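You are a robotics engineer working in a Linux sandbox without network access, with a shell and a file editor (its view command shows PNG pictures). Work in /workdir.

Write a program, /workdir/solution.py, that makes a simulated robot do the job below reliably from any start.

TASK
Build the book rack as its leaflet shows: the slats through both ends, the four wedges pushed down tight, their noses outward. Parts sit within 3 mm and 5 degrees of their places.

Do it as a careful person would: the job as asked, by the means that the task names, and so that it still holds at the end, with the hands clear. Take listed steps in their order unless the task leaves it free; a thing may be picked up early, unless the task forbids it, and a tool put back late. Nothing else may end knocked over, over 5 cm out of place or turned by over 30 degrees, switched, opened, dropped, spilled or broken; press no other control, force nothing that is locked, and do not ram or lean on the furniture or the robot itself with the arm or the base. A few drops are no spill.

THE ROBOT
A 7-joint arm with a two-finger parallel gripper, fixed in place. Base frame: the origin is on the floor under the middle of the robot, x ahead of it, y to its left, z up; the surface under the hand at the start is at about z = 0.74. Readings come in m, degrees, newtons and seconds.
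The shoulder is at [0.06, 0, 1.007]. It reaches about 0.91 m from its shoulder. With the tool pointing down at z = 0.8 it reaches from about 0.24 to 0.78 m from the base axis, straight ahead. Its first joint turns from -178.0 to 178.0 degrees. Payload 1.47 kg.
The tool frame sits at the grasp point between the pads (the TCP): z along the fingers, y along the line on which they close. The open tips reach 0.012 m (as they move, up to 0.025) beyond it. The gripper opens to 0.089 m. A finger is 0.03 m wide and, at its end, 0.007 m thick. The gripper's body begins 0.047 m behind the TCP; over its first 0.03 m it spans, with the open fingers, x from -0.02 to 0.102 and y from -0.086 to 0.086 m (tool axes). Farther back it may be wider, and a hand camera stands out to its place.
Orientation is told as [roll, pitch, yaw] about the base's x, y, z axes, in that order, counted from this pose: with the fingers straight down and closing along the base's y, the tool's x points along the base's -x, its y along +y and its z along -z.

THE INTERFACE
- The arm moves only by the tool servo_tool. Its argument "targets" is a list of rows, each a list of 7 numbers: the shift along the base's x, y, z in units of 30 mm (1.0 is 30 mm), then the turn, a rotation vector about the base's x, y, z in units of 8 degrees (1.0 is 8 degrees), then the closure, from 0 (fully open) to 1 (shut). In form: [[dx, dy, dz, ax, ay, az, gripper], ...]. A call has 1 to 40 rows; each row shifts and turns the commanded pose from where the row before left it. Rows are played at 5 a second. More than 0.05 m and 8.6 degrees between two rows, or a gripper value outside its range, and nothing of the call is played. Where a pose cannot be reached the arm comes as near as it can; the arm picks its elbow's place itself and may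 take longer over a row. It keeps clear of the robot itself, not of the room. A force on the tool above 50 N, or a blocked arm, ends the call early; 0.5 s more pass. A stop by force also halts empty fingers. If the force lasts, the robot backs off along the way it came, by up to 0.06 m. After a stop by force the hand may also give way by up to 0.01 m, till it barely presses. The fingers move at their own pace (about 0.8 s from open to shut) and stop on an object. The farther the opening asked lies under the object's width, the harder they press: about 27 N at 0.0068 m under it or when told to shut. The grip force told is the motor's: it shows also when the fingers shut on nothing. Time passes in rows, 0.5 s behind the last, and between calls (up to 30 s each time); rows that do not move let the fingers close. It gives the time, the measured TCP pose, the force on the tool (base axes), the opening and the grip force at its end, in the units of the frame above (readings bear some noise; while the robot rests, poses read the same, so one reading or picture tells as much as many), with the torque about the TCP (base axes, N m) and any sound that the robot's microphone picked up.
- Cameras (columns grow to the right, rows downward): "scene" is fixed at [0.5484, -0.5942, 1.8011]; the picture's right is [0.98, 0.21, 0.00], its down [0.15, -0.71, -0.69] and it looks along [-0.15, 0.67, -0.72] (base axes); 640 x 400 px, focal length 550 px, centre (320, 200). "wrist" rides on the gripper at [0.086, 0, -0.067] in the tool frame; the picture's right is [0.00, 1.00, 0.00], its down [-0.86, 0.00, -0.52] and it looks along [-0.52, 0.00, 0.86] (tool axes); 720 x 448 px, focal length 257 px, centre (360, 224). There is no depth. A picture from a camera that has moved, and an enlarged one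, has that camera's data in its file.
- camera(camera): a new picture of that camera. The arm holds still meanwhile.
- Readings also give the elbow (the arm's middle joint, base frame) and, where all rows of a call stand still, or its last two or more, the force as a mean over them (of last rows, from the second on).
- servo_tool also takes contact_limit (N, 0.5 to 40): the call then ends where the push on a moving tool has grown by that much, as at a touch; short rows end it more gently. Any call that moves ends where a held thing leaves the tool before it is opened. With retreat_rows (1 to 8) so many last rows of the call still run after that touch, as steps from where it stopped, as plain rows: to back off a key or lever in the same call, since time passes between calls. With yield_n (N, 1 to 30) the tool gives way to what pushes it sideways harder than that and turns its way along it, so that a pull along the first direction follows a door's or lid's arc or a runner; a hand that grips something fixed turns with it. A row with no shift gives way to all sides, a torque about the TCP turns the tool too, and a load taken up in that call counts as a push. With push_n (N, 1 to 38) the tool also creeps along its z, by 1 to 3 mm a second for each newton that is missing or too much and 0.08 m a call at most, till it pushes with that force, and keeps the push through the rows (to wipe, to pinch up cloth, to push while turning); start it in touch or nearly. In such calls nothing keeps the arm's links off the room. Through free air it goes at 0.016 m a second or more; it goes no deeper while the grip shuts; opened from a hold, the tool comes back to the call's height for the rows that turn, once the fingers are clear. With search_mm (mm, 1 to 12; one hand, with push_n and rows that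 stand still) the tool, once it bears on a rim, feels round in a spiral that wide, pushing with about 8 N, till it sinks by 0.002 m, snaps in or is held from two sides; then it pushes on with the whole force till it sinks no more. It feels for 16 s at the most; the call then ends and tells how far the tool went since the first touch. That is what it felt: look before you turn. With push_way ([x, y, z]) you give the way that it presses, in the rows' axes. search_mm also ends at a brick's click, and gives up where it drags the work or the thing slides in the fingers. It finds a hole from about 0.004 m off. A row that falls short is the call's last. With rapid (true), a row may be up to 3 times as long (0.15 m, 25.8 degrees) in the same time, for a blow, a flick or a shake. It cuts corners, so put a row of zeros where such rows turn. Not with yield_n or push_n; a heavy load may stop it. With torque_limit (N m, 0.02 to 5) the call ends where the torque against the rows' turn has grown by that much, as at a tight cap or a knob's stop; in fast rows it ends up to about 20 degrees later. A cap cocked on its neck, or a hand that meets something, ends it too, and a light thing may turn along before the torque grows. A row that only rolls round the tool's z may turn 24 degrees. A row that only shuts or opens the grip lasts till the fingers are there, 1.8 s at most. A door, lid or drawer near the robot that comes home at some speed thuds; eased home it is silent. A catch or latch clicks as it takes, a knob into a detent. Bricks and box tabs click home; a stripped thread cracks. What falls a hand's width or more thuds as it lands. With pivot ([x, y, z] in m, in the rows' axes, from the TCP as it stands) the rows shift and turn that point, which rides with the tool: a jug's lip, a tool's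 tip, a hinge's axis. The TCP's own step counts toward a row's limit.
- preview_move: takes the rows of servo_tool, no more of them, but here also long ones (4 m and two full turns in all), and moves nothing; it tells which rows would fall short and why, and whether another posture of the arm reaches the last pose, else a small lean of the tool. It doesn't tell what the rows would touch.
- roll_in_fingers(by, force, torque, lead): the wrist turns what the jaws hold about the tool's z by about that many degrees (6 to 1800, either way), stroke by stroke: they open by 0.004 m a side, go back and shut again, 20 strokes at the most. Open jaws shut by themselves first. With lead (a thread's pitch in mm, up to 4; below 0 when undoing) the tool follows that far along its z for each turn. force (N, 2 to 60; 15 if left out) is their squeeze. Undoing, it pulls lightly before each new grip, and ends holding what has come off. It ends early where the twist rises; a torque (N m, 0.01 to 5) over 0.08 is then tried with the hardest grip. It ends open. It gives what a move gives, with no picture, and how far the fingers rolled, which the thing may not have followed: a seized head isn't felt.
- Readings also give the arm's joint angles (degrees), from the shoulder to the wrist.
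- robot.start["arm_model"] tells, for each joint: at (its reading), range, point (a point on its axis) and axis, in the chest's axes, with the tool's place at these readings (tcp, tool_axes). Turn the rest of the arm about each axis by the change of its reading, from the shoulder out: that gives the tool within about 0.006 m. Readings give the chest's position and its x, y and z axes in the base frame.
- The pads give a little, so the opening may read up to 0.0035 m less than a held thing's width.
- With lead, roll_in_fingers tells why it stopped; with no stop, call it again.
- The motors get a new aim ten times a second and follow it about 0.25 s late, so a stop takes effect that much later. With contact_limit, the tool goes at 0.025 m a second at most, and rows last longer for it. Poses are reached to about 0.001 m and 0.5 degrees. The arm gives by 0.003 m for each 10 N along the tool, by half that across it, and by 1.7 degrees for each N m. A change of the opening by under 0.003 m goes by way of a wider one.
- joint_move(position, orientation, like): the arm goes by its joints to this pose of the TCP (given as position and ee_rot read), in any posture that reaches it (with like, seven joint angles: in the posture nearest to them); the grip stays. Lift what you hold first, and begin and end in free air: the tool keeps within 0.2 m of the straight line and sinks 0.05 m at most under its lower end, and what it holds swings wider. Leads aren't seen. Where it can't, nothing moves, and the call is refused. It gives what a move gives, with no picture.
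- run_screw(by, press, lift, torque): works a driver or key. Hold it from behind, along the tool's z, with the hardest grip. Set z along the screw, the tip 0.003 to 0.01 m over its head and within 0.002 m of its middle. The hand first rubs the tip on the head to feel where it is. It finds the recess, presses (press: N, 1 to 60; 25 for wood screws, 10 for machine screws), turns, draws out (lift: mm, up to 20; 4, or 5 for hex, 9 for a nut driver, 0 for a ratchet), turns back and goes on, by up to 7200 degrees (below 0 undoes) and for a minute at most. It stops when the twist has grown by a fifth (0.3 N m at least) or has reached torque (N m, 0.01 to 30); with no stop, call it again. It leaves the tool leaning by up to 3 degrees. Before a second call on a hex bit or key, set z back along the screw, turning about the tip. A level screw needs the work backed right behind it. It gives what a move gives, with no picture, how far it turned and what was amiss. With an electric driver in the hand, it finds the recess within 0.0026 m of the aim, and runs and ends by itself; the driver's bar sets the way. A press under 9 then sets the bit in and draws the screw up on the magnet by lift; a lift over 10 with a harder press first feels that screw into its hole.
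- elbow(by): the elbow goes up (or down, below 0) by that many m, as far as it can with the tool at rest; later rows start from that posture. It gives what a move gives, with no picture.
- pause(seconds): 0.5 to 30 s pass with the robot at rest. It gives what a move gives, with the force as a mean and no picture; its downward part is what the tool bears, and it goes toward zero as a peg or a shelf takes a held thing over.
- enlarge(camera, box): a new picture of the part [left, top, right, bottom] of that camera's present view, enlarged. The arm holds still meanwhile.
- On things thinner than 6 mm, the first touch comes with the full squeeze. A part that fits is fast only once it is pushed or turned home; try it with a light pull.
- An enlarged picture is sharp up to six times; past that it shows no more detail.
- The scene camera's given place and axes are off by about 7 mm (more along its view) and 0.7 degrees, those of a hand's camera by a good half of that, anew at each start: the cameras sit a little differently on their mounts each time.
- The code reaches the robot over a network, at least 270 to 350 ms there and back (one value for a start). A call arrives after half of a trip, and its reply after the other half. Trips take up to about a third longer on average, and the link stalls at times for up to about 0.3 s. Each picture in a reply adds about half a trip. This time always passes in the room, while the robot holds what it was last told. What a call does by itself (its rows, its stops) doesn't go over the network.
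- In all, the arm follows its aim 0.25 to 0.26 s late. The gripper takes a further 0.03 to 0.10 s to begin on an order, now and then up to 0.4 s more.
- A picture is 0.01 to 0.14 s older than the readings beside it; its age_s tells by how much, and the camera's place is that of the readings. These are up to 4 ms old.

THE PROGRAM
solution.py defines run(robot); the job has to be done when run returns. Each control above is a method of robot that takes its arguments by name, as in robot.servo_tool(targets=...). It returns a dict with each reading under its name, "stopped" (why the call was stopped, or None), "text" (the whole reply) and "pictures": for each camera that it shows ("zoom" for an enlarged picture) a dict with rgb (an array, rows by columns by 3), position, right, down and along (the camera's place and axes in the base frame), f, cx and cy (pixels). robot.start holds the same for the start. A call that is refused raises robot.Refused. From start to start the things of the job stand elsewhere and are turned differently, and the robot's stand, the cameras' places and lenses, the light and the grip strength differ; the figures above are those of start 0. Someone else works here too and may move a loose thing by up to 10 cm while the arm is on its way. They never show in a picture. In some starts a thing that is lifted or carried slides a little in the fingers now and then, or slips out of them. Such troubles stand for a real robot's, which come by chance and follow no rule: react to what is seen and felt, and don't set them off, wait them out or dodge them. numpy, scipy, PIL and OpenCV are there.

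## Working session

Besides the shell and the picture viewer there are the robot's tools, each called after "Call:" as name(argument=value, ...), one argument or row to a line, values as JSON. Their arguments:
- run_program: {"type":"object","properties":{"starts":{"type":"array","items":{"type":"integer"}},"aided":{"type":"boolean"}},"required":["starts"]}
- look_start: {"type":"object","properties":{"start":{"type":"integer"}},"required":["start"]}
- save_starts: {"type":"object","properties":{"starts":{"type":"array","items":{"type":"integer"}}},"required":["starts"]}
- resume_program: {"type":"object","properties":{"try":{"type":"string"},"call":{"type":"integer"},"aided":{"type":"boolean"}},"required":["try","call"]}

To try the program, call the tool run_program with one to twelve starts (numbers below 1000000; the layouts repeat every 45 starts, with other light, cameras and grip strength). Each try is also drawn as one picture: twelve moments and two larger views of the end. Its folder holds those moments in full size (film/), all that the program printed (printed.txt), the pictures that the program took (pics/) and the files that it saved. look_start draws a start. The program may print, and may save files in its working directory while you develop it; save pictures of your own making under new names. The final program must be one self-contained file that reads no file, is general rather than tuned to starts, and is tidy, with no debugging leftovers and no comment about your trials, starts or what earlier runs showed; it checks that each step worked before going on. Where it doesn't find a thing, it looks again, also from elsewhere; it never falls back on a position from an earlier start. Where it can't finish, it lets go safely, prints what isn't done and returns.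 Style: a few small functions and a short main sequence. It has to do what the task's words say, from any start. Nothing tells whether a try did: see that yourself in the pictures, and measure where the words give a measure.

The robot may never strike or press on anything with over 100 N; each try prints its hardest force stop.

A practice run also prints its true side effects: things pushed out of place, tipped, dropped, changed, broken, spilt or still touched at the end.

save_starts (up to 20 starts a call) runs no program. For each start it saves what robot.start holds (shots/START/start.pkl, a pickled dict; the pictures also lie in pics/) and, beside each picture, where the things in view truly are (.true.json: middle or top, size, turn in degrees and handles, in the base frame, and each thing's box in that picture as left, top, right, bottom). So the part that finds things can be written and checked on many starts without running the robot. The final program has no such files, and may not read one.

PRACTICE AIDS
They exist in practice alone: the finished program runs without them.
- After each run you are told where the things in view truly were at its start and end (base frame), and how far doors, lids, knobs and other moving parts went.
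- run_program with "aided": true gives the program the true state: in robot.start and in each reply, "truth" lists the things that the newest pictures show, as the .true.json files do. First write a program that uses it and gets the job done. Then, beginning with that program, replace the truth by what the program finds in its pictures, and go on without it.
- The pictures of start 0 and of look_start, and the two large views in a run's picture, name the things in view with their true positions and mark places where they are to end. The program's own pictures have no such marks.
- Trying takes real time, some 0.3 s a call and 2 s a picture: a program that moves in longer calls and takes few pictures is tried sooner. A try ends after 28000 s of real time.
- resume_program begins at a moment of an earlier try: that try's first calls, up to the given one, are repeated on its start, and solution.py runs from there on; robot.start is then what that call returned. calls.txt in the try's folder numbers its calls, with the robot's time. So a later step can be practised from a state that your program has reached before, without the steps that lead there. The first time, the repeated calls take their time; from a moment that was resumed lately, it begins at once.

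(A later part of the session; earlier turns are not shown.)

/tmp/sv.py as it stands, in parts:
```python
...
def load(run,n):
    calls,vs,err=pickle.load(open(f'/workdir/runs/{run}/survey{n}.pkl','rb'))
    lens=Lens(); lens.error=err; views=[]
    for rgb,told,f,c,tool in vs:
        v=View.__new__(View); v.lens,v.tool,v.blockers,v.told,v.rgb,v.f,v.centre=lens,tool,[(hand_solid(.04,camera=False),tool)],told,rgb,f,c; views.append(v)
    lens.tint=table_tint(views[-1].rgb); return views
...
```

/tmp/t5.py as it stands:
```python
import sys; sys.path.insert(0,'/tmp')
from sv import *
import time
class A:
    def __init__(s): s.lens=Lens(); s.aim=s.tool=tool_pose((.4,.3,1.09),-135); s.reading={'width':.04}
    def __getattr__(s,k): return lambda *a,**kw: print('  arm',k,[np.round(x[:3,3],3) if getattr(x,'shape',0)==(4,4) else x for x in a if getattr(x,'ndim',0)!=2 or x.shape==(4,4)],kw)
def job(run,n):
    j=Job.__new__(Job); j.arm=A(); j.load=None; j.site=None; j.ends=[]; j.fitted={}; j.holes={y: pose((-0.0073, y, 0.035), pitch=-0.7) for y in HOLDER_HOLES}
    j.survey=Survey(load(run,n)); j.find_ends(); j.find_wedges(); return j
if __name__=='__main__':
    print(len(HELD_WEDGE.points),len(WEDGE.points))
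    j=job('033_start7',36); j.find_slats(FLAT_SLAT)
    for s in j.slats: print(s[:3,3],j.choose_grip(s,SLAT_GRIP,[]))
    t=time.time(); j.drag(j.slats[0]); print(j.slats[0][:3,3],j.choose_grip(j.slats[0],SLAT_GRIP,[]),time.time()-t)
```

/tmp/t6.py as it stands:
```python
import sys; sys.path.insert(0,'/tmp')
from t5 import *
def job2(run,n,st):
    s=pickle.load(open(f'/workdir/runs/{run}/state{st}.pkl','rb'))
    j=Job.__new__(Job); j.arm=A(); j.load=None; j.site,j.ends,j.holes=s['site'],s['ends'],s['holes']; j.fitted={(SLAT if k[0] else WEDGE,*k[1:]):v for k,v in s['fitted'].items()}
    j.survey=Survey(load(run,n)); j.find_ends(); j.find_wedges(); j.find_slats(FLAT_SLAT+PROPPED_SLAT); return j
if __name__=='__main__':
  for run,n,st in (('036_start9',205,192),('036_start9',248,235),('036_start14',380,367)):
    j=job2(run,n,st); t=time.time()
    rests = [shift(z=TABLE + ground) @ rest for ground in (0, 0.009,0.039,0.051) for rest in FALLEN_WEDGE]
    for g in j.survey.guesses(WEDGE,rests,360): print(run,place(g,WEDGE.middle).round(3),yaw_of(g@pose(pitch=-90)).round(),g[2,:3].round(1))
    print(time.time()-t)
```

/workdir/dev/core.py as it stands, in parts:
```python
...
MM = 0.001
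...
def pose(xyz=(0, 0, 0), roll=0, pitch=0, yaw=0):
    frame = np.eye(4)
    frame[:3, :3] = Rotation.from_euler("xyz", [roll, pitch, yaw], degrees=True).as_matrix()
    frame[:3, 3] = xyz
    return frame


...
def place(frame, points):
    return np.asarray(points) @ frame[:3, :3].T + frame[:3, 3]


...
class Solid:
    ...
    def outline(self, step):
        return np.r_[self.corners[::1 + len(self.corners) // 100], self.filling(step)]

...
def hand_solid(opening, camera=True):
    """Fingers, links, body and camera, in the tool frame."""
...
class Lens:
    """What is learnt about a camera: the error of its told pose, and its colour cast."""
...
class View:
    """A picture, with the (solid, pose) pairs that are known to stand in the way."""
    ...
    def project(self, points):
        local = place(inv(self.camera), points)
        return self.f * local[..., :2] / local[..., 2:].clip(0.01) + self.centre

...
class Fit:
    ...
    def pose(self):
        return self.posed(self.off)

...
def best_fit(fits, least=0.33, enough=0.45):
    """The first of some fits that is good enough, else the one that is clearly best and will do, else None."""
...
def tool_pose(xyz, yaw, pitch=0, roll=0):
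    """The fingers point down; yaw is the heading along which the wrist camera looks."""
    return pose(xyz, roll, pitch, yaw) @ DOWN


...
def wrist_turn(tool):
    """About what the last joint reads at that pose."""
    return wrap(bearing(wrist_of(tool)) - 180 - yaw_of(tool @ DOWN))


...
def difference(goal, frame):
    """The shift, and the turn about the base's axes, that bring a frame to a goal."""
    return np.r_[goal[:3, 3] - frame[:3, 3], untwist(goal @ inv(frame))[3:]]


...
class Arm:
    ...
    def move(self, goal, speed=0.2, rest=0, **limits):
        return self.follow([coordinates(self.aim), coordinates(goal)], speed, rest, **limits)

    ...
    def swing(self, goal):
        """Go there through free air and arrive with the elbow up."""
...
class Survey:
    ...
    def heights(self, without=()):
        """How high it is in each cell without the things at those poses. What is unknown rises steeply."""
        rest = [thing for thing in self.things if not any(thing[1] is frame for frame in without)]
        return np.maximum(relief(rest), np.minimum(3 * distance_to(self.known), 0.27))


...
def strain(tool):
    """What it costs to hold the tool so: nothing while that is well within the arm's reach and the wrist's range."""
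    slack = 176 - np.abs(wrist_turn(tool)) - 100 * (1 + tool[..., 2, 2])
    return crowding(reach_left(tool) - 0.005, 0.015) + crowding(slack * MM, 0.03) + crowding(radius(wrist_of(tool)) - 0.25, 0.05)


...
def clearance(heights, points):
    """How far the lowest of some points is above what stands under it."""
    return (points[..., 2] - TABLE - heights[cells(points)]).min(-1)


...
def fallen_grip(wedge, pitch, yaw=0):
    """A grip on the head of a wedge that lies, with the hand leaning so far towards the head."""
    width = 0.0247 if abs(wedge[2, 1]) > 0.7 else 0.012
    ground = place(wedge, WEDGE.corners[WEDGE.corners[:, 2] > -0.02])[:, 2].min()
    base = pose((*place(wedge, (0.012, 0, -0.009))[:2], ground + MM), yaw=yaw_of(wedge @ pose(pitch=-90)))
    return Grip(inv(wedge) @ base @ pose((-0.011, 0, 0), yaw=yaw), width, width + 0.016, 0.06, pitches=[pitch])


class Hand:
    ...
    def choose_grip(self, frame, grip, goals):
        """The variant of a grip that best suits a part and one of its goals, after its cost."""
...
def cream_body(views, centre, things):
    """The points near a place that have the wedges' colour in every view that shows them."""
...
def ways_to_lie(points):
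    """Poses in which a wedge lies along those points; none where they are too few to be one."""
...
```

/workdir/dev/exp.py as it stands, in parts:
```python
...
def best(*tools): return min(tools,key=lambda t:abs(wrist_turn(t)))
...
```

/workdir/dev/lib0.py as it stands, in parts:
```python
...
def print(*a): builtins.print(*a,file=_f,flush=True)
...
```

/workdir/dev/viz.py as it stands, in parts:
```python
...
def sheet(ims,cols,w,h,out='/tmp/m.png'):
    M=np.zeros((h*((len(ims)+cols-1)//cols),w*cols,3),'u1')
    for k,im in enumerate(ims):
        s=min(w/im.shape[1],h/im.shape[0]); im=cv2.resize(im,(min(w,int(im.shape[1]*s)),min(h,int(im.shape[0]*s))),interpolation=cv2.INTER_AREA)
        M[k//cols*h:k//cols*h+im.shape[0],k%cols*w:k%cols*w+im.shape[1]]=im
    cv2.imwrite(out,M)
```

```bash
cd /workdir/runs; for s in 91 95 97 99; do echo == $s; grep -B4 -m2 "PRINT.*out of reach" 040_start$s/log.txt | cut -c1-330; done
```

```text
== 91
   held: width 0.0121 grip 28.1 [-23. 0. -2. 180. 0. -0.]
  > carry [529.1 414.1 896.2 0. 0.1 -45.4] c254
   route z 858..894..894 goal [ 545.3 397.8 894.2 -225.4 -0.1 -0. ] turn 101 bend 40
   c256 t524 servo 23 {} at [507.8 258.9 844.9] [-0.2, -0.4, 87.5] F [1.2, -0.2, -0.9]  w 0.0121  
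PRINT the first wedge: out of reach
--
   c262 t533 servo 6 {'cont': 3} at [490.3 144.6 841.3] [-0.5, -0.3, 33.9] F [-1.6, -0.4, 1.1]  w 0.0121  
   c263 t535 servo 4 {'cont': 3} at [489.8 144.4 839.8] [-0.5, -0.4, 33.9] F [0.0, 0.0, 0.0]  w 0.0121 stopped in row 3: TOUCH 
> look_around 2 c267
   c269 t545 servo 6 {} at [ 488. 145.6 1086.1] [-0.2, -0.8, 33.8] F [-0.6, 0.5, -0.6]  w 0.0401  
PRINT the first wedge: out of reach
== 95
   cream 2909 c250
   > study_wedge [-0.06795984  0.6199554   0.76050718] c250
   route z 919..924..924 goal [ -38. 638.3 883.7 -148.3 5.  0. ] turn -82 bend 0
   c252 t565 servo 23 {} at [199.8 473.2 919.6] [0.2, 5.0, -82.5] F [-0.3, -0.9, 0.4]  w 0.0401  
PRINT the first wedge: out of reach
--
   cream 2972 c278
   > study_wedge [-0.0527906   0.60471186  0.76307905] c278
   route z 919..919..919 goal [ -22.5 622.5 886.3 -149.4 5.  0. ] turn -83 bend 0
   c280 t651 servo 23 {} at [195.1 474.4 920.1] [-0.4, 4.8, -84.2] F [0.6, 0.8, 0.0]  w 0.0401  
PRINT the first wedge: out of reach
== 97
   cream 2065 c273
   > study_wedge [0.57994514 0.57197462 0.7909    ] c273
   route z 919..919..919 goal [ 558.7 505. 914.2 -202.3 5.  0. ] turn -97 bend 90
   c275 t640 servo 21 {} at [562.2 401.3 916.4] [0.1, 4.9, -176.9] F [1.2, -0.6, 0.5]  w 0.0401  
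PRINT the first wedge: out of reach
> let_go out of reach c275
   c277 t643 servo 7 {} at [563.2 399.7 923.3] [0.0, 5.1, -177.3] F [-1.1, -0.2, 0.0]  w 0.0539  
> look_around 3 c277
   c279 t645 servo 7 {} at [563.2 399.4 928.3] [0.0, 5.0, -177.3] F [0.3, -0.1, 1.6]  w 0.0401  
PRINT the first wedge: out of reach
== 99
 > insert_wedge 0 -1 c296
  > pick a wedge [ 543.6 117. 823.6 0.  0. -136.1] c296
   route z 933..933..918 goal [ 527.1 101.1 881.6 -316.1 -0.  0. ] turn -269 bend 0
   c299 t664 servo 40 {} at [519.1 124.2 923.3] [-0.1, -35.0, -102.5] F [0.6, -0.2, 0.1]  w 0.0395  
PRINT the first wedge: out of reach
> let_go out of reach c299
   c301 t667 servo 7 {} at [517.6 125. 927. ] [-0.2, -35.0, -102.4] F [-1.2, 0.3, 0.3]  w 0.0537  
> look_around 2 c301
   c303 t670 servo 7 {} at [517.7 124.8 929.3] [-0.1, -35.0, -102.4] F [0.3, -0.6, 0.0]  w 0.0394  
PRINT the first wedge: out of reach
```

```bash
cd /workdir/runs; for s in 90 91 92 93 96 98 100 101; do echo == $s; grep -B12 -m1 "PRINT.*cannot get at a wedge" 040_start$s/log.txt | grep -E "cream|studied|park|pick|put" | cut -c1-200; done; ls 040_start101/*.pkl
```

```text
== 90
   cream 2057 c522
   studied wedge 0.23 wedge 0.22 wedge 0.19 wedge 0.20 wedge 0.46 wedge 0.48 wedge 0.38 wedge 0.68 [636.7 306.8 747.1 -89.5 -21.3 -65.1]
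  > park_wedge [636.7 306.8 747.1 -89.5 -21.3 -65.1] c522
   > pick a wedge [636.7 306.8 747.1 -89.5 -21.3 -65.1] c522
== 91
   cream 1404 c392
   studied wedge 0.56 wedge 0.34 wedge 0.67 wedge 0.36 wedge 0.40 wedge 0.33 wedge 0.29 wedge 0.23 [471.9 244.1 749.8 -78.2 -89.2 105.7]
  > pick a wedge [471.9 244.1 749.8 -78.2 -89.2 105.7] c394
== 92
   cream 2117 c258
   studied wedge 0.29 wedge 0.75 wedge 0.28 wedge 0.52 wedge 0.15 wedge 0.18 wedge 0.17 wedge 0.18 [395.6 46.6 747.8 99.3 2.1 -97.5]
  > park_wedge [395.6 46.6 747.8 99.3 2.1 -97.5] c258
   > pick a wedge [395.6 46.6 747.8 99.3 2.1 -97.5] c258
== 93
   cream 1336 c282
   studied wedge 0.58 wedge 0.41 wedge 0.68 wedge 0.34 wedge 0.56 wedge 0.36 wedge 0.45 wedge 0.40 [558.9 108. 750. 7.2 -89.5 25.8]
  > pick a wedge [558.9 108. 750. 7.2 -89.5 25.8] c284
== 96
   cream 1748 c561
   cream 1283 c568
   studied wedge 0.58 wedge 0.34 wedge 0.47 wedge 0.34 wedge 0.60 wedge 0.38 wedge 0.65 wedge 0.35 [696.4 351. 750.3 -9.7 -89. 174.8]
  > park_wedge [696.4 351. 750.3 -9.7 -89. 174.8] c568
   > pick a wedge [696.4 351. 750.3 -9.7 -89. 174.8] c568
== 98
   cream 1562 c229
   studied wedge 0.50 wedge 0.35 wedge 0.45 wedge 0.40 wedge 0.74 wedge 0.38 wedge 0.58 wedge 0.36 [529.5 369.4 767.3 -2.1 74.7 61.7]
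  > park_wedge [529.5 369.4 767.3 -2.1 74.7 61.7] c229
   > pick a wedge [529.5 369.4 767.3 -2.1 74.7 61.7] c229
== 100
   cream 1868 c260
   studied wedge 0.23 wedge 0.20 wedge 0.21 wedge 0.29 wedge 0.41 wedge 0.62 wedge 0.30 wedge 0.48 [548.4 383.3 747.4 89.7 -0.1 107.6]
  > park_wedge [548.4 383.3 747.4 89.7 -0.1 107.6] c260
   > pick a wedge [548.4 383.3 747.4 89.7 -0.1 107.6] c260
== 101
   cream 1869 c198
   studied wedge 0.37 wedge 0.26 wedge 0.27 wedge 0.29 wedge 0.42 wedge 0.76 wedge 0.39 wedge 0.56 [592.6 383.7 746.8 90.1 -0.7 135.4]
  > park_wedge [592.6 383.7 746.8 90.1 -0.7 135.4] c198
   > pick a wedge [592.6 383.7 746.8 90.1 -0.7 135.4] c198
040_start101/state0.pkl
040_start101/state100.pkl
040_start101/state146.pkl
040_start101/state174.pkl
040_start101/state200.pkl
040_start101/state226.pkl
040_start101/state23.pkl
040_start101/state252.pkl
040_start101/state52.pkl
040_start101/study198.pkl
040_start101/study224.pkl
040_start101/study250.pkl
040_start101/study276.pkl
040_start101/survey113.pkl
040_start101/survey13.pkl
040_start101/survey159.pkl
040_start101/survey187.pkl
040_start101/survey213.pkl
040_start101/survey239.pkl
040_start101/survey265.pkl
040_start101/survey36.pkl
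040_start101/survey65.pkl
```

```bash
cd /workdir/runs; sed -n '252,254p' 040_start95/calls.txt | cut -c1-300; ls 040_start95 | grep -v -E "^(fit|held|survey|state|study)"; cat > /tmp/t8.py <<'E'
import sys; sys.path.insert(0,'/tmp')
from t6 import *
import glob,re
def study(run,n):
    ns=lambda p:sorted(int(re.findall(r'(\d+)\.pkl',f)[0]) for f in glob.glob(f'/workdir/runs/{run}/{p}*.pkl'))
    sv=max(k for k in ns('survey') if k<n); st=max(k for k in ns('state') if k<sv)
    j=job2(run,sv,st)
    vs,err,tint,centre,things=pickle.load(open(f'/workdir/runs/{run}/study{n}.pkl','rb'))
    lens=Lens(tint); lens.error=err; views=[]
    for rgb,told,f,c,tool in vs:
        v=View.__new__(View); v.lens,v.tool,v.blockers,v.told,v.rgb,v.f,v.centre=lens,tool,[(hand_solid(.04,camera=False),tool)],told,rgb,f,c; views.append(v)
    return j,views,centre
def wedge_of(j,views,centre):
    th=j.survey.things
    return best_fit([Fit(WEDGE,g,views,[3,3,3,5,5,10],g@pose(WEDGE.middle),th) for g in ways_to_lie(cream_body(views,centre,th))],least=.3,enough=1)
CASES=[('040_start90',522),('040_start91',392),('040_start92',258),('040_start93',282),('040_start96',568),('040_start98',229),('040_start100',260),('040_start101',198)]
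if __name__=='__main__':
  ims=[]
  for run,n in CASES:
    j,views,c=study(run,n); f=wedge_of(j,views,c); w=j.survey.add(WEDGE,f.pose)
    out=[]
    for g in (fallen_grip(w,45),fallen_grip(w,0),fallen_grip(w,0,180)):
        t=w@g.tool(pitch=g.variants[0][2]); h=j.survey.heights([w])
        out.append((round(j.choose_grip(w,g,[])[0]),round(float(strain(t))),round(1e3*float(clearance(h,place(t,hand_solid(g.opening).outline(.012)))))))
    print(run,out)
    v=j.survey.views; best=min(v,key=lambda v:norm(v.project(w[:3,3])-(360,200))); p=best.project(w[:3,3]).astype(int)
    im=np.pad(best.rgb,((100,100),(100,100),(0,0)))[p[1]+30:p[1]+170,p[0]:p[0]+200,::-1]; ims.append(cv2.resize(im,None,fx=2,fy=2))
  viz.sheet(ims,4,400,280)
E
rm -f /tmp/m.png; python3 /tmp/t8.py
```

```text
252 564.6 s servo_tool
253 566.2 s servo_tool
254 568.5 s servo_tool
calls.txt
film
film.png
log.txt
pics
printed.txt
solution.py
040_start90 [(28717, 28505, -7), (1537, 1333, -6), (204, 0, -6)]
040_start91 [(212, 0, 1), (204, 0, 1), (1358, 1154, 1)]
040_start92 [(13928, 13920, 3), (204, 0, -6), (205, 1, -6)]
040_start93 [(212, 0, 1), (204, 0, -10), (204, 0, 1)]
040_start96 [(27391, 27179, 2), (204, 0, 1), (204, 0, 1)]
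040_start98 [(14276, 14065, -36), (204, 0, -27), (204, 0, -27)]
040_start100 [(19649, 19438, -45), (204, 0, -46), (204, 0, -46)]
040_start101 [(27837, 27626, -66), (192, 188, 3), (204, 0, -20)]
```

View /tmp/m.png

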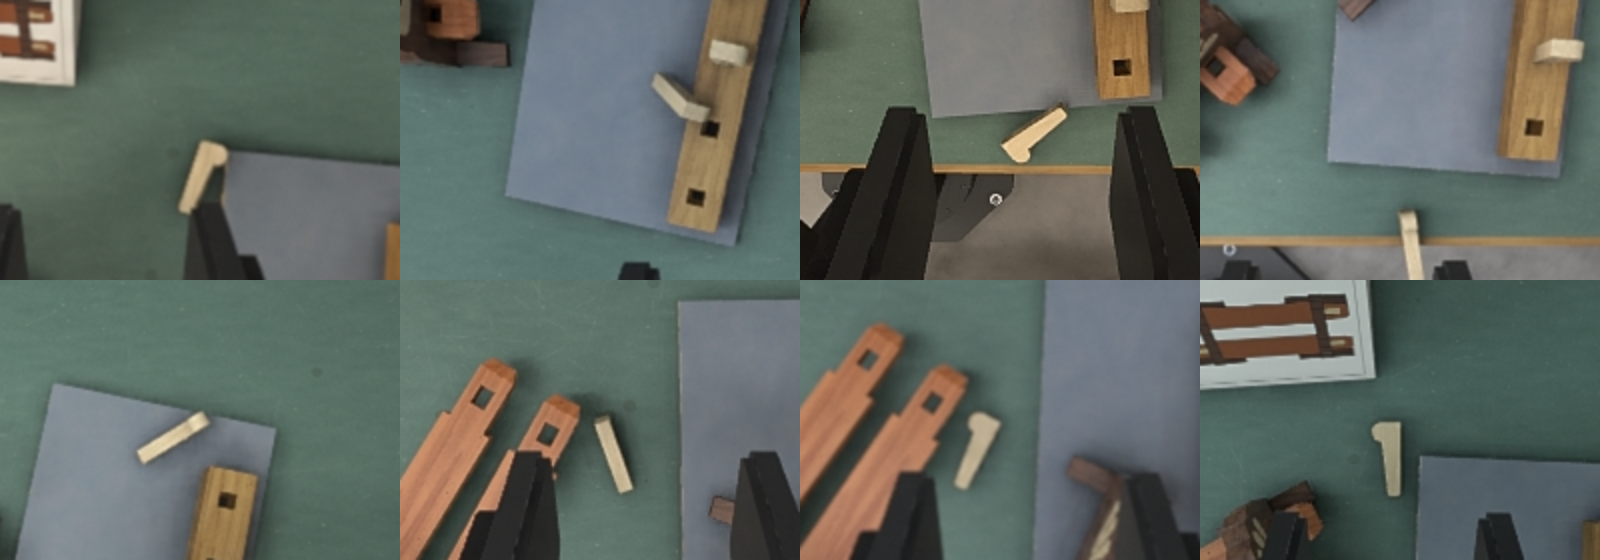

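```bash
cd /workdir; cat > solution.py <<'E'
def run(robot):
    s=robot.start; print(s['text'][:900])
E
grep -E "route|study_wedge" runs/040_start95/log.txt | tail -62 | head -22 | cut -c1-120
```

```text
   route z 1090..1090..1022 goal [ 390.6 381.1 1021.6 -231. -10.  0. ] turn -96 bend 0
   route z 1022..1022..936 goal [ 321.4 466.7 936.4 -231. 20.  0. ] turn 0 bend 0
   route z 936..995..995 goal [ 365.5 507.7 995. -121. -0.  0. ] turn 110 bend 0
   route z 995..995..934 goal [361. 447.6 934.4 -11. 25. -0. ] turn 110 bend 0
   route z 934..1013..1013 goal [ 223.5 474.4 1012.7 -11. -15. -0. ] turn 0 bend 0
   route z 1090..1090..917 goal [ 331.4 451. 900.3 -153.5 -0.  0. ] turn -19 bend 0
   route z 849..849..839 goal [ 404. 500. 823. -123. -0. 0.] turn 31 bend 0
   route z 1090..1090..916 goal [ 228.7 530.8 887.3 -134.7 0.1 -0.4] turn 0 bend 0
   route z 804..871..868 goal [ 506.6 360. 867.9 -212.7 -8.  0. ] turn -78 bend 160
   route z 916..942..942 goal [ 427.8 485.4 941.8 -213.1 10.  0. ] turn 0 bend 0
   route z 1090..1090..917 goal [ 446.8 433.1 904.9 -213.2 -1.3 -0.7] turn -78 bend 0
   route z 916..942..942 goal [ 422.1 488.3 941.8 -214. 10.  0. ] turn -0 bend 0
   route z 1090..1090..916 goal [ 168.9 589.3 887.8 -134.6 -0.1 0.3] turn 0 bend 0
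   route z 804..898..868 goal [ 566.8 466.4 867.8 -214.1 -8.  0. ] turn -80 bend 98
   route z 916..942..942 goal [ 419.2 489.1 941.7 -214.3 10.  0. ] turn -0 bend 0
   route z 1090..1090..918 goal [350.5 495.3 885.8 -33.1 -0. -0. ] turn 102 bend 0
   route z 918..918..918 goal [ 647.5 47.1 873.2 -230.1 0.7 0. ] turn -197 bend 0
   route z 858..938..910 goal [325.2 512.1 894.7 -33.4 0. -0. ] turn 197 bend 40
   route z 1090..1090..918 goal [350.7 500.6 885.9 -30.3 -0. -0. ] turn 105 bend 0
   > study_wedge [0.39597462 0.31605486 0.7459    ] c243
   route z 918..919..919 goal [ 427.3 300.2 869.1 -206.7 5.  0. ] turn -176 bend 0
   route z 919..922..922 goal [ 374.9 296.1 876.3 -136.7 25.  0. ] turn 70 bend 0
```

Call:
resume_program(
  try="040_start95",
  call=252,
)

```text
start 95: the program ran to its end; ended at 565 s after 0 calls; force stops 0; side effects: none; picture: runs/041_start95/film.png
truly, at the start (base frame, m): rack end middle [0.332, 0.45, 0.802], turned -64.0 degrees; rack end middle [0.426, 0.254, 0.802], turned -95.0 degrees; slat middle [0.179, 0.6, 0.767], turned 45.0 degrees; slat middle [0.239, 0.541, 0.767], turned 45.0 degrees; wedge middle [0.64, 0.057, 0.782], turned -50.0 degrees; wedge middle [0.682, 0.092, 0.782], turned -50.0 degrees; wedge middle [0.724, 0.127, 0.782], turned -50.0 degrees; wedge middle [0.766, 0.163, 0.782], turned -50.0 degrees; slat board middle [0.209, 0.57, 0.75], turned -45.0 degrees
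truly, at the end (base frame, m): rack end middle [0.395, 0.514, 0.802], turned -30.0 degrees; rack end middle [0.395, 0.378, 0.802], turned -97.0 degrees; slat middle [0.488, 0.496, 0.783], turned -31.0 degrees; slat middle [0.458, 0.443, 0.783], turned -28.0 degrees; wedge middle [0.389, 0.318, 0.746], turned -164.0 degrees; wedge middle [0.682, 0.092, 0.782], turned -50.0 degrees; wedge middle [0.724, 0.127, 0.782], turned -50.0 degrees; wedge middle [0.766, 0.163, 0.782], turned -50.0 degrees; slat board middle [0.209, 0.57, 0.75], turned -45.0 degrees; duster middle [0.026, 0.732, 0.758], its own corners [[0.026, 0.819, 0.741], [0.138, 0.764, 0.753], [-0.02, 0.6, 0.741], [-0.079, 0.778, 0.741]], 34% lying open; orange t-shirt middle [0.187, 0.861, 0.783], its own corners (two of the hem, then the upper outer ends) [[0.26, 0.801, 0.744], [0.168, 0.856, 0.742], [0.334, 0.895, 0.752], [0.186, 0.769, 0.741]], the middle of its top edge [0.132, 0.962, 0.744], 12% lying open
time_s: 564.6
position: [0.1998, 0.4734, 0.9195]
ee_rot: [0.2, 5.0, -82.5]
wrist_force: [-0.4, -0.5, -0.8]
ft_torque: [0.05, -0.01, 0.03]
width: 0.0398
gripper_force: 0.0
joint angles: [175.2, -36.5, -91.6, 118.7, -41.1, 61.5, 4.8]
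elbow: [0.2392, 0.04, 1.2419]
out of reach, approached as far as the arm can: row 9 (row 9: joint 1 at its end (1 is at the shoulder); short by 0.004 m and 0.0 degrees)
joints allow a turn about the tool's z of: [170.0, -180.0]
chest position: [-0.0, 0.0001, 1.007]
chest axes: [[1.0, 0.0, 0.0], [0.0, 1.0, 0.0001], [0.0, -0.0001, 1.0]]
```

Call:
resume_program(
  try="040_start99",
  call=299,
)

```text
start 99: the program ran to its end; ended at 664 s after 0 calls; force stops 0; side effects: none; picture: runs/042_start99/film.png
truly, at the start (base frame, m): rack end middle [0.195, 0.466, 0.802], turned 49.0 degrees; rack end middle [0.416, 0.379, 0.802], turned -148.0 degrees; slat middle [0.093, 0.682, 0.767], turned 46.0 degrees; slat middle [0.154, 0.624, 0.767], turned 46.0 degrees; wedge middle [0.542, 0.109, 0.782], turned -46.0 degrees; wedge middle [0.581, 0.147, 0.782], turned -46.0 degrees; wedge middle [0.621, 0.185, 0.782], turned -46.0 degrees; wedge middle [0.66, 0.223, 0.782], turned -46.0 degrees; wedge board middle [0.567, 0.227, 0.759], turned -46.0 degrees
truly, at the end (base frame, m): rack end middle [0.195, 0.466, 0.802], turned 49.0 degrees; rack end middle [0.495, 0.402, 0.802], turned -47.0 degrees; slat middle [0.411, 0.446, 0.783], turned 132.0 degrees; slat middle [0.459, 0.49, 0.783], turned 133.0 degrees; wedge middle [0.535, 0.108, 0.792], turned -136.0 degrees; wedge middle [0.582, 0.147, 0.782], turned -46.0 degrees; wedge middle [0.621, 0.185, 0.782], turned -46.0 degrees; wedge middle [0.661, 0.224, 0.782], turned -46.0 degrees; wedge board middle [0.567, 0.227, 0.759], turned -46.0 degrees
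time_s: 664.2
position: [0.5191, 0.1244, 0.9233]
ee_rot: [-0.1, -35.0, -102.5]
wrist_force: [0.1, -0.5, -0.9]
ft_torque: [-0.03, 0.04, 0.02]
width: 0.0395
gripper_force: 0.1
joint angles: [42.9, 63.6, -46.3, 47.9, -171.1, -94.9, 113.7]
elbow: [0.2891, 0.1644, 1.1056]
out of reach, approached as far as the arm can: row 16 (row 16: joint 6 at its end (1 is at the shoulder); short by 0.001 m and 3.0 degrees)
joints allow a turn about the tool's z of: [60.0, -290.0]
chest position: [-0.0, -0.0002, 1.007]
chest axes: [[1.0, 0.0, 0.0], [0.0, 1.0, 0.0], [0.0, 0.0, 1.0]]
```

```bash
cd /workdir; grep -E "route" runs/040_start95/log.txt | sed -n '19,32p' | cut -c1-100; cat > solution.py <<'E'
import sys,pickle; sys.path.insert(0,'/workdir/dev')
from core import *
def run(robot):
    robot.start['pictures']=pickle.load(open('/workdir/shots/5/start.pkl','rb'))['pictures']
    print([j['range'] for j in pickle.load(open('/workdir/shots/5/start.pkl','rb'))['arm_model']['joints']])
    a=Arm(robot); a.opening=.04
    def show(t): print(t,a.reading['time_s'],a.reading['joint angles'],a.reading['elbow'],'turn %.0f'%wrist_turn(a.tool))
    a.reading=robot.elbow(by=0.2); show('elbow'); print(a.reading['text'][-300:].split('\n')[:3],a.reading['position'],a.reading['ee_rot'])
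    G=[(350,500,918,-30,0),(427,300,919,-206.7,5),(375,296,922,-136.7,25),(380,330,920,-66.7,5),(430,320,919,-206.7,5),(375,316,922,-136.7,25),(380,350,920,-66.7,5)]
    for fix in (0,1):
        a.swing(tool_pose((.4,.3,1.09),-135,22)); show('swing')
        for g in G:
            try: a.move(tool_pose(np.array(g[:3])*MM,g[3],g[4]),.22)
            except Trouble as e: print(e)
            show(g)
            if fix: p=a.tool; a.reading=robot.elbow(by=0.2); show('   elbow %s'%(difference(a.tool,p)*[1e3,1e3,1e3,1,1,1]).round(1))
E
ls shots; python3 -c "
import pickle; m=pickle.load(open('/workdir/shots/5/start.pkl','rb'))['arm_model']; print(type(m), m.keys() if hasattr(m,'keys') else m)"
```

```text
   route z 1090..1090..918 goal [350.7 500.6 885.9 -30.3 -0. -0. ] turn 105 bend 0
   route z 918..919..919 goal [ 427.3 300.2 869.1 -206.7 5.  0. ] turn -176 bend 0
   route z 919..922..922 goal [ 374.9 296.1 876.3 -136.7 25.  0. ] turn 70 bend 0
   route z 922..922..919 goal [382.2 348.4 869.1 -66.7 5. 0. ] turn 70 bend 0
   route z 919..924..924 goal [ -38. 638.3 883.7 -148.3 5.  0. ] turn -82 bend 0
   route z 1090..1090..918 goal [351.6 501.2 885.9 -30. 0. -0. ] turn 105 bend 0
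   route z 918..919..919 goal [ 427.3 300.2 869.1 -206.7 5.  0. ] turn -177 bend 0
   route z 919..922..922 goal [ 374.9 296.1 876.3 -136.7 25.  0. ] turn 70 bend 0
   route z 922..922..919 goal [382.2 348.4 869.1 -66.7 5. 0. ] turn 70 bend 0
   route z 919..919..919 goal [ -22.5 622.5 886.3 -149.4 5.  0. ] turn -83 bend 0
   route z 1090..1090..918 goal [351.5 501.1 886.1 -29.9 -0. -0. ] turn 105 bend 0
   route z 918..919..919 goal [ 427.3 300.2 869.1 -206.7 5.  0. ] turn -177 bend 0
   route z 919..922..922 goal [ 374.9 296.1 876.3 -136.7 25.  0. ] turn 70 bend 0
   route z 922..922..919 goal [382.2 348.4 869.1 -66.7 5. 0. ] turn 70 bend 0
0
1
10
11
12
13
14
15
16
17
18
19
2
3
4
5
6
7
8
9
<class 'dict'> dict_keys(['at', 'range', 'point', 'axis', 'slides', 'tcp', 'tool_axes'])
```

```bash
cd /workdir; python3 - <<'E'
import pickle,numpy as np; m=pickle.load(open('/workdir/shots/5/start.pkl','rb'))['arm_model']
for k,v in m.items(): print(k,np.round(v,4).tolist())
s=open('solution.py').read().split('\n'); open('solution.py','w').write('\n'.join(l for l in s if 'arm_model' not in l))
E
```

```text
at [37.96, 1.34, 1.8, 101.84, -0.05, 76.82, -140.22]
range [[-175.0, 175.0], [-116.0, 118.0], [-175.0, 175.0], [-3.0, 181.0], [-175.0, 175.0], [-95.0, 178.0], [-175.0, 175.0]]
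point [[0.06, 0.0, 0.0], [0.06, 0.0, 0.0], [0.0654, 0.0042, 0.2929], [0.1057, 0.0378, 0.2917], [0.3757, 0.2624, 0.2891], [0.3757, 0.2624, 0.2891], [0.4341, 0.311, 0.1921]]
axis [[0.0, 0.0, 1.0], [-0.6152, 0.7884, 0.0], [0.0184, 0.0144, 0.9997], [-0.6397, 0.7687, 0.0007], [0.7483, 0.623, -0.228], [-0.6398, 0.7685, -0.0001], [0.0, 0.0, -1.0]]Traceback (most recent call last):
  File "<stdin>", line 2, in <module>
    return _wrapfunc(a, 'round', decimals=decimals, out=out)
    return _wrapit(obj, method, *args, **kwds)
    result = getattr(arr, method)(*args, **kwds)
numpy._core._exceptions._UFuncOutputCastingError: Cannot cast ufunc 'multiply' output from dtype('float64') to dtype('bool') with casting rule 'same_kind'
```

Call:
resume_program(
  try="040_start95",
  call=252,
)

```text
start 95: the program crashed; ended at 565 s after 0 calls; force stops 0; side effects: none; picture: runs/043_start95/film.png
truly, at the start (base frame, m): rack end middle [0.332, 0.45, 0.802], turned -64.0 degrees; rack end middle [0.426, 0.254, 0.802], turned -95.0 degrees; slat middle [0.179, 0.6, 0.767], turned 45.0 degrees; slat middle [0.239, 0.541, 0.767], turned 45.0 degrees; wedge middle [0.64, 0.057, 0.782], turned -50.0 degrees; wedge middle [0.682, 0.092, 0.782], turned -50.0 degrees; wedge middle [0.724, 0.127, 0.782], turned -50.0 degrees; wedge middle [0.766, 0.163, 0.782], turned -50.0 degrees; slat board middle [0.209, 0.57, 0.75], turned -45.0 degrees
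truly, at the end (base frame, m): rack end middle [0.395, 0.514, 0.802], turned -30.0 degrees; rack end middle [0.395, 0.378, 0.802], turned -97.0 degrees; slat middle [0.488, 0.496, 0.783], turned -31.0 degrees; slat middle [0.458, 0.443, 0.783], turned -28.0 degrees; wedge middle [0.389, 0.318, 0.746], turned -164.0 degrees; wedge middle [0.682, 0.092, 0.782], turned -50.0 degrees; wedge middle [0.724, 0.127, 0.782], turned -50.0 degrees; wedge middle [0.766, 0.163, 0.782], turned -50.0 degrees; slat board middle [0.209, 0.57, 0.75], turned -45.0 degrees; duster middle [0.026, 0.732, 0.758], its own corners [[0.026, 0.819, 0.741], [0.138, 0.764, 0.753], [-0.02, 0.6, 0.741], [-0.079, 0.778, 0.741]], 34% lying open; orange t-shirt middle [0.187, 0.861, 0.783], its own corners (two of the hem, then the upper outer ends) [[0.26, 0.801, 0.744], [0.168, 0.856, 0.742], [0.334, 0.895, 0.752], [0.186, 0.769, 0.741]], the middle of its top edge [0.132, 0.962, 0.744], 12% lying open
Traceback (most recent call last):
  File "solution.py", line 5, in run
    print([j['range'] for j in pickle.load(open('/workdir/shots/5/start.pkl','rb'))['arm_model']['joints']])
                               ~~~~~~~~~~~~~~~~~~~~~~~~~~~~~~~~~~~~~~~~~~~~~~~~~~~~~~~~~~~~~~~~~^^^^^^^^^^
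KeyError: 'joints'
```

```bash
cd /workdir; sed -i '/arm_model/d' solution.py
```

```text
(no output)
```

Call:
resume_program(
  try="040_start95",
  call=252,
)

```text
start 95: the program ran to its end; ended at 649 s after 24 calls; force stops 0; side effects: none; picture: runs/044_start95/film.png
truly, at the start (base frame, m): rack end middle [0.332, 0.45, 0.802], turned -64.0 degrees; rack end middle [0.426, 0.254, 0.802], turned -95.0 degrees; slat middle [0.179, 0.6, 0.767], turned 45.0 degrees; slat middle [0.239, 0.541, 0.767], turned 45.0 degrees; wedge middle [0.64, 0.057, 0.782], turned -50.0 degrees; wedge middle [0.682, 0.092, 0.782], turned -50.0 degrees; wedge middle [0.724, 0.127, 0.782], turned -50.0 degrees; wedge middle [0.766, 0.163, 0.782], turned -50.0 degrees; slat board middle [0.209, 0.57, 0.75], turned -45.0 degrees
truly, at the end (base frame, m): rack end middle [0.395, 0.514, 0.802], turned -30.0 degrees; rack end middle [0.395, 0.378, 0.802], turned -97.0 degrees; slat middle [0.488, 0.496, 0.783], turned -31.0 degrees; slat middle [0.458, 0.443, 0.783], turned -28.0 degrees; wedge middle [0.389, 0.318, 0.746], turned -164.0 degrees; wedge middle [0.682, 0.092, 0.782], turned -50.0 degrees; wedge middle [0.724, 0.127, 0.782], turned -50.0 degrees; wedge middle [0.766, 0.163, 0.782], turned -50.0 degrees; slat board middle [0.209, 0.57, 0.75], turned -45.0 degrees; wedge board middle [0.673, 0.173, 0.759], turned -50.0 degrees; book rack leaflet middle [0.659, 0.667, 0.873], turned -50.0 degrees

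(350, 500, 918, -30, 0) 575.1 [38.1, 24.7, 26.0, 95.2, -11.9, 62.5, -82.4] [0.1743, 0.1182, 1.253] turn -90
(427, 300, 919, -206.7, 5) 582.9 [35.3, 2.9, 5.8, 122.5, -6.1, 53.2, 71.4] [0.1114, 0.0432, 1.2978] turn 68
(375, 296, 922, -136.7, 25) 586.5 [45.9, -17.2, -2.9, 152.7, -3.2, 19.5, 2.6] [0.0373, -0.0269, 1.3017] turn 0
(380, 330, 920, -66.7, 5) 590.2 [59.6, 0.1, -15.5, 125.6, 5.5, 52.7, -72.3] [0.0977, 0.0356, 1.2986] turn -70
(430, 320, 919, -206.7, 5) 596.5 [64.7, 6.2, -22.7, 119.0, -2.7, 53.8, 70.5] [0.1095, 0.063, 1.2925] turn 70
(375, 316, 922, -136.7, 25) 600.3 [68.4, -15.0, -24.5, 149.0, -18.6, 20.9, 16.2] [0.0686, -0.0361, 1.303] turn 3
(380, 350, 920, -66.7, 5) 604.0 [90.6, 4.0, -45.5, 122.5, 9.1, 53.1, -73.3] [0.099, 0.0543, 1.3004] turn -68
swing 606.5 [19.7, -23.0, 17.6, 125.7, 12.0, 54.9, -12.6] [-0.0096, -0.0088, 1.296] turn -4
(350, 500, 918, -30, 0) 611.6 [38.5, 25.0, 25.7, 94.8, -11.7, 62.8, -82.5] [0.1746, 0.1186, 1.2539] turn -90
   elbow [ 0.2 -0.2  0.4  0.1 -0.  -0. ] 612.8 [38.5, 24.9, 25.7, 94.8, -11.7, 62.8, -82.5] [0.1746, 0.1186, 1.2539] turn -90
(427, 300, 919, -206.7, 5) 620.7 [35.5, 2.8, 5.7, 122.5, -6.2, 53.2, 71.3] [0.1137, 0.0441, 1.2986] turn 68
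   elbow [ 0.  -0.1 -0.1 -0.  -0.  -0. ] 622.1 [35.5, 2.8, 5.7, 122.5, -6.2, 53.2, 71.3] [0.1137, 0.0441, 1.2986] turn 68
(375, 296, 922, -136.7, 25) 625.8 [46.3, -17.0, -3.3, 152.3, -3.0, 20.0, 2.2] [0.0369, -0.0265, 1.3012] turn 0
   elbow [ 0.   0.1  0.  -0.   0.   0. ] 627.0 [46.3, -16.9, -3.3, 152.3, -3.1, 20.0, 2.3] [0.0369, -0.0265, 1.3012] turn 0
(380, 330, 920, -66.7, 5) 630.7 [60.4, 0.1, -16.3, 125.8, 5.9, 52.4, -72.9] [0.0977, 0.0358, 1.3009] turn -70
   elbow [ 0.1  0.   0.1  0.  -0.  -0.1] 632.0 [60.4, 0.0, -16.3, 125.8, 5.9, 52.4, -72.9] [0.0977, 0.0358, 1.3009] turn -70
(430, 320, 919, -206.7, 5) 638.3 [66.4, 6.2, -24.3, 119.2, -2.7, 53.7, 70.4] [0.1111, 0.0645, 1.2907] turn 70
   elbow [-0.1  0.   0.1 -0.  -0.  -0. ] 639.5 [66.4, 6.2, -24.3, 119.2, -2.7, 53.7, 70.4] [0.1111, 0.0645, 1.2907] turn 70
(375, 316, 922, -136.7, 25) 643.1 [69.8, -15.7, -26.1, 149.6, -19.9, 20.2, 16.6] [0.0716, -0.0402, 1.3031] turn 2
   elbow [ 0.   0.  -0.1 -0.   0.   0. ] 644.3 [69.8, -15.6, -26.1, 149.6, -19.9, 20.2, 16.6] [0.0716, -0.0402, 1.3031] turn 2
(380, 350, 920, -66.7, 5) 648.0 [93.0, 4.1, -47.9, 122.5, 9.8, 53.2, -74.1] [0.0931, 0.0587, 1.3] turn -68
   elbow [-0.1  0.   0.   0.   0.  -0. ] 649.2 [93.0, 4.0, -47.9, 122.6, 9.8, 53.2, -74.1] [0.0931, 0.0587, 1.3] turn -68
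```

```bash
cd /workdir/runs
awk '/> find_fallen_wedge/{p=1} p' 040_start94/log.txt | grep -v route | cut -c1-170 | head -24; for s in 93 95 97 92; do echo == $s; grep -E "DROP|study_wedge|cream|studied|PRINT|left the tool" 040_start$s/log.txt | head -9 | cut -c1-170; done
```

```text
  > find_fallen_wedge c197
   > study_wedge [0.45995162 0.09996377 0.7579    ] c197
   cream 1616 c205
   studied wedge 0.24 wedge 0.26 wedge 0.19 wedge 0.21 wedge 0.37 wedge 0.46 wedge 0.31 wedge 0.62 [483. 121.2 756.1 -89.7 -0.1 -62. ]
  > park_wedge [483. 121.2 756.1 -89.7 -0.1 -62. ] c205
   > pick a wedge [483. 121.2 756.1 -89.7 -0.1 -62. ] c205
   opening 40.7 -> 40.1 F 0.2
   fit 50 a wedge 0.70 off [ 0.1 -1. 0.6 0.6 -0.1 -1.2] pose [483.5 121.4 757.1 -89.1 -1.3 -61.9]
   held: width 0.0248 grip 25.7 [ 20. -12. 19.9 90.3 0.1 90. ]
   > put [471.2 100.7 756.1 -89.7 -0.1 147. ] c213
    > carry [471.2 100.7 756.1 -89.7 -0.1 147. ] c213
   fit 51 a wedge 0.65 off [ 0.1 -0.2 -0.5 -0.3 -0.1 0. ] pose [470.9 102.2 772.7 -89.9 -0.1 147.4]
   c218 t489 servo 4 {'cont': 3} at [470.9 123.6 777.2] [0.1, 0.1, 57.4] F [0.1, -0.9, -0.2]  w 0.0248 stopped in row 4: TOUCH 
   > study_wedge [0.47772813 0.12818029 0.75747981] c220
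   cream 1603 c228
   studied wedge 0.35 wedge 0.45 wedge 0.35 wedge 0.64 wedge 0.26 wedge 0.28 wedge 0.22 wedge 0.20 [471.8 102.4 756.6 -89.7 0.4 147.8]
   fit 52 the wedges' holder 0.50 off [ 0. 2.7 0.2 0. -0.1 0.1] pose [552.8 102.9 779.9 0. -0. -29.3]
  > pick a wedge [471.8 102.4 756.6 -89.7 0.4 147.8] c230
   opening 40.7 -> 40.0 F 0.0
   fit 53 a wedge 0.72 off [-0.2 -3.1 0.4 -0.1 -0.2 -1.3] pose [471.7 102. 759.6 -89.8 -0.9 148. ]
   held: width 0.0247 grip 25.4 [-18.2 12. 14.9 135.3 -0.3 -90.3]
  > stow [507.3 33.8 814.9 0. 0. -29.3] c237
   > carry [507.3 33.8 847.9 0. 0. -29.3] c237
   fit 54 a wedge 0.54 off [-0.1 -0.1 2.4 0.8 0. 0. ] pose [508.1 35.1 862.2 0.5 0. -29.4]
== 93
   DROP at 0.94 [496.4 227.6 896.7 0. 0.1 -88.6]
PRINT the first wedge: dropped on purpose
   > study_wedge [0.50796473 0.04395145 0.74850718] c192
   cream 2398 c199
   > study_wedge [0.4759506  0.08403482 0.7909    ] c199
   cream 1483 c206
   > study_wedge [0.24404016 0.3079554  0.76050718] c206
   cream 882 c213
   > study_wedge [0.64403527 0.53995145 0.79350718] c213
== 95
PRINT the first slat: the slat is not home
   DROP at 0.76 [387.8 444.3 933.7 0. -0.1 125.8]
PRINT the first wedge: dropped on purpose
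   > study_wedge [0.39597462 0.31605486 0.7459    ] c243
   cream 2909 c250
   > study_wedge [-0.06795984  0.6199554   0.76050718] c250
PRINT the first wedge: out of reach
   > study_wedge [0.39597462 0.31605486 0.7459    ] c271
   cream 2972 c278
== 97
PRINT the first slat: the hand cannot get at a slat
   DROP at 0.15 [617.6 34. 855.5 -0.1 -0.7 -40.7]
PRINT the first wedge: dropped on purpose
   > study_wedge [0.61203527 0.01195145 0.74850718] c215
   cream 1748 c223
   studied wedge 0.41 wedge 0.67 wedge 0.36 wedge 0.47 wedge 0.30 wedge 0.22 wedge 0.26 wedge 0.27 [ 575.2 64.6 755.6 89.9 0.8 -137.2]
   > study_wedge [0.57234383 0.04226334 0.75559745] c238
   cream 2132 c246
PRINT the first wedge: a wedge is not where it was
== 92
PRINT the first slat: the fingers met something on their way to a slat
   DROP at 0.36 [418. 90.4 833.5 -0. -0.5 15.7]
PRINT the first wedge: dropped on purpose
   > study_wedge [0.412      0.11593999 0.76050718] c211
   cream 1975 c219
   studied wedge 0.64 wedge 0.43 wedge 0.69 wedge 0.41 wedge 0.49 wedge 0.38 wedge 0.49 wedge 0.31 [410.8 140.6 750.7 4.9 -87.5 -89.9]
   c231 t534 servo 40 {} at [489.1 55.4 862.7] [-0.2, -24.2, -85.8] F [-0.6, 0.0, -0.9]  w 0.0 stopped in row 35: the held thing left the tool 
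PRINT the first wedge: it slipped out of the fingers
   > study_wedge [0.42005486 0.02797462 0.7459    ] c250
```

```bash
cd /workdir/runs; awk '/> stow \[507.3/{p=1} p' 040_start94/log.txt | grep -v route | cut -c1-150 | sed -n '4,16p'; cat > /tmp/t9.py <<'E'
import sys; sys.path.insert(0,'/tmp')
from t8 import *
ims=[]
for a in sys.argv[1:]:
    run,n=a.split(':'); j,views,c=study(run,int(n)); th=j.survey.things
    pts=cream_body(views,c,th); fits=[Fit(WEDGE,g,views,[3,3,3,5,5,10],g@pose(WEDGE.middle),th) for g in ways_to_lie(pts)]
    print(a,len(pts),[round(f.score,2) for f in fits])
    for v in views:
        im=v.rgb[...,::-1].copy()
        for p in v.project(pts[::6]).astype(int): cv2.circle(im,tuple(p),1,(255,0,0),-1)
        if fits:
            f=max(fits,key=lambda f:f.score)
            for p in v.project(place(f.pose,WEDGE.points)).astype(int): cv2.circle(im,tuple(p),1,(0,0,255),-1)
        ims.append(im)
viz.sheet(ims,3,480,299)
E
rm -f /tmp/m.png; python3 /tmp/t9.py 040_start93:199 040_start95:250 040_start97:246 040_start93:213
```

```text
   > feed [507.3 33.8 847.9 0. 0. -29.3] c241
   c242 t546 servo 6 {'cont': 3} at [507.3 7.9 841.2] [0.0, -43.6, 60.2] F [0.5, 0.3, -0.2]  w 0.0247 stopped in row 3: TOUCH 
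   c243 t548 servo 6 {'push': 2} at [506.5 6.2 840.5] [0.1, -43.8, 60.2] F [-0.3, 0.0, 2.3]  w 0.0247  
   c244 t549 servo 5 {'cont': 3} at [506.2 5.8 840.5] [0.1, -43.9, 60.1] F [0.6, -0.1, 1.4]  w 0.0247 stopped in row 3: TOUCH 
   c245 t552 servo 8 {'push': 2} at [507.6 8.9 840.4] [0.1, -44.0, 60.2] F [-0.9, 0.2, 2.2]  w 0.0247  
   c246 t553 servo 5 {'cont': 3} at [507.3 8.9 840.1] [0.2, -44.2, 60.2] F [0.4, 0.4, -0.1]  w 0.0247 stopped in row 3: TOUCH 
   c247 t556 servo 12 {'push': 2} at [505.2 5.1 840.3] [0.2, -43.7, 60.2] F [-1.4, 1.5, 3.0]  w 0.0247  
   c248 t558 servo 5 {'cont': 3} at [505.1 4.8 840.2] [0.1, -43.7, 60.2] F [-0.4, -0.5, 0.8]  w 0.0247 stopped in row 3: TOUCH 
   c249 t562 servo 15 {'push': 2} at [508. 10.6 840.1] [0.2, -43.9, 60.2] F [-0.8, -0.7, 2.5]  w 0.0247  
   c250 t563 servo 5 {'cont': 3} at [507.9 10.6 840.1] [0.2, -44.0, 60.2] F [-0.1, 1.0, 0.2]  w 0.0247 stopped in row 3: TOUCH 
   > feed [509.1 32.8 847.9 0. 0. -29.3] c251
   c254 t568 servo 6 {'cont': 3} at [508.2 7.3 840.4] [-0.3, -43.7, 60.1] F [-0.2, 0.1, 0.8]  w 0.0247 stopped in row 4: TOUCH 
   c255 t570 servo 6 {'push': 2} at [507. 5.1 840.3] [-0.3, -43.8, 60.0] F [-0.8, 0.1, 1.2]  w 0.0247  
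040_start93:199 2393 [np.float64(0.11), np.float64(0.16), np.float64(0.11), np.float64(0.11), np.float64(0.1), np.float64(0.17), np.float64(0.13), np.float64(0.11)]
040_start95:250 2910 [np.float64(0.09), np.float64(0.07), np.float64(0.08), np.float64(0.08), np.float64(0.07), np.float64(0.07), np.float64(0.07), np.float64(0.1)]
040_start97:246 2132 [np.float64(0.2), np.float64(0.18), np.float64(0.22), np.float64(0.16), np.float64(0.2), np.float64(0.15), np.float64(0.22), np.float64(0.26)]
040_start93:213 876 [np.float64(0.27), np.float64(0.24), np.float64(0.14), np.float64(0.11), np.float64(0.26), np.float64(0.24), np.float64(0.27), np.float64(0.24)]
```

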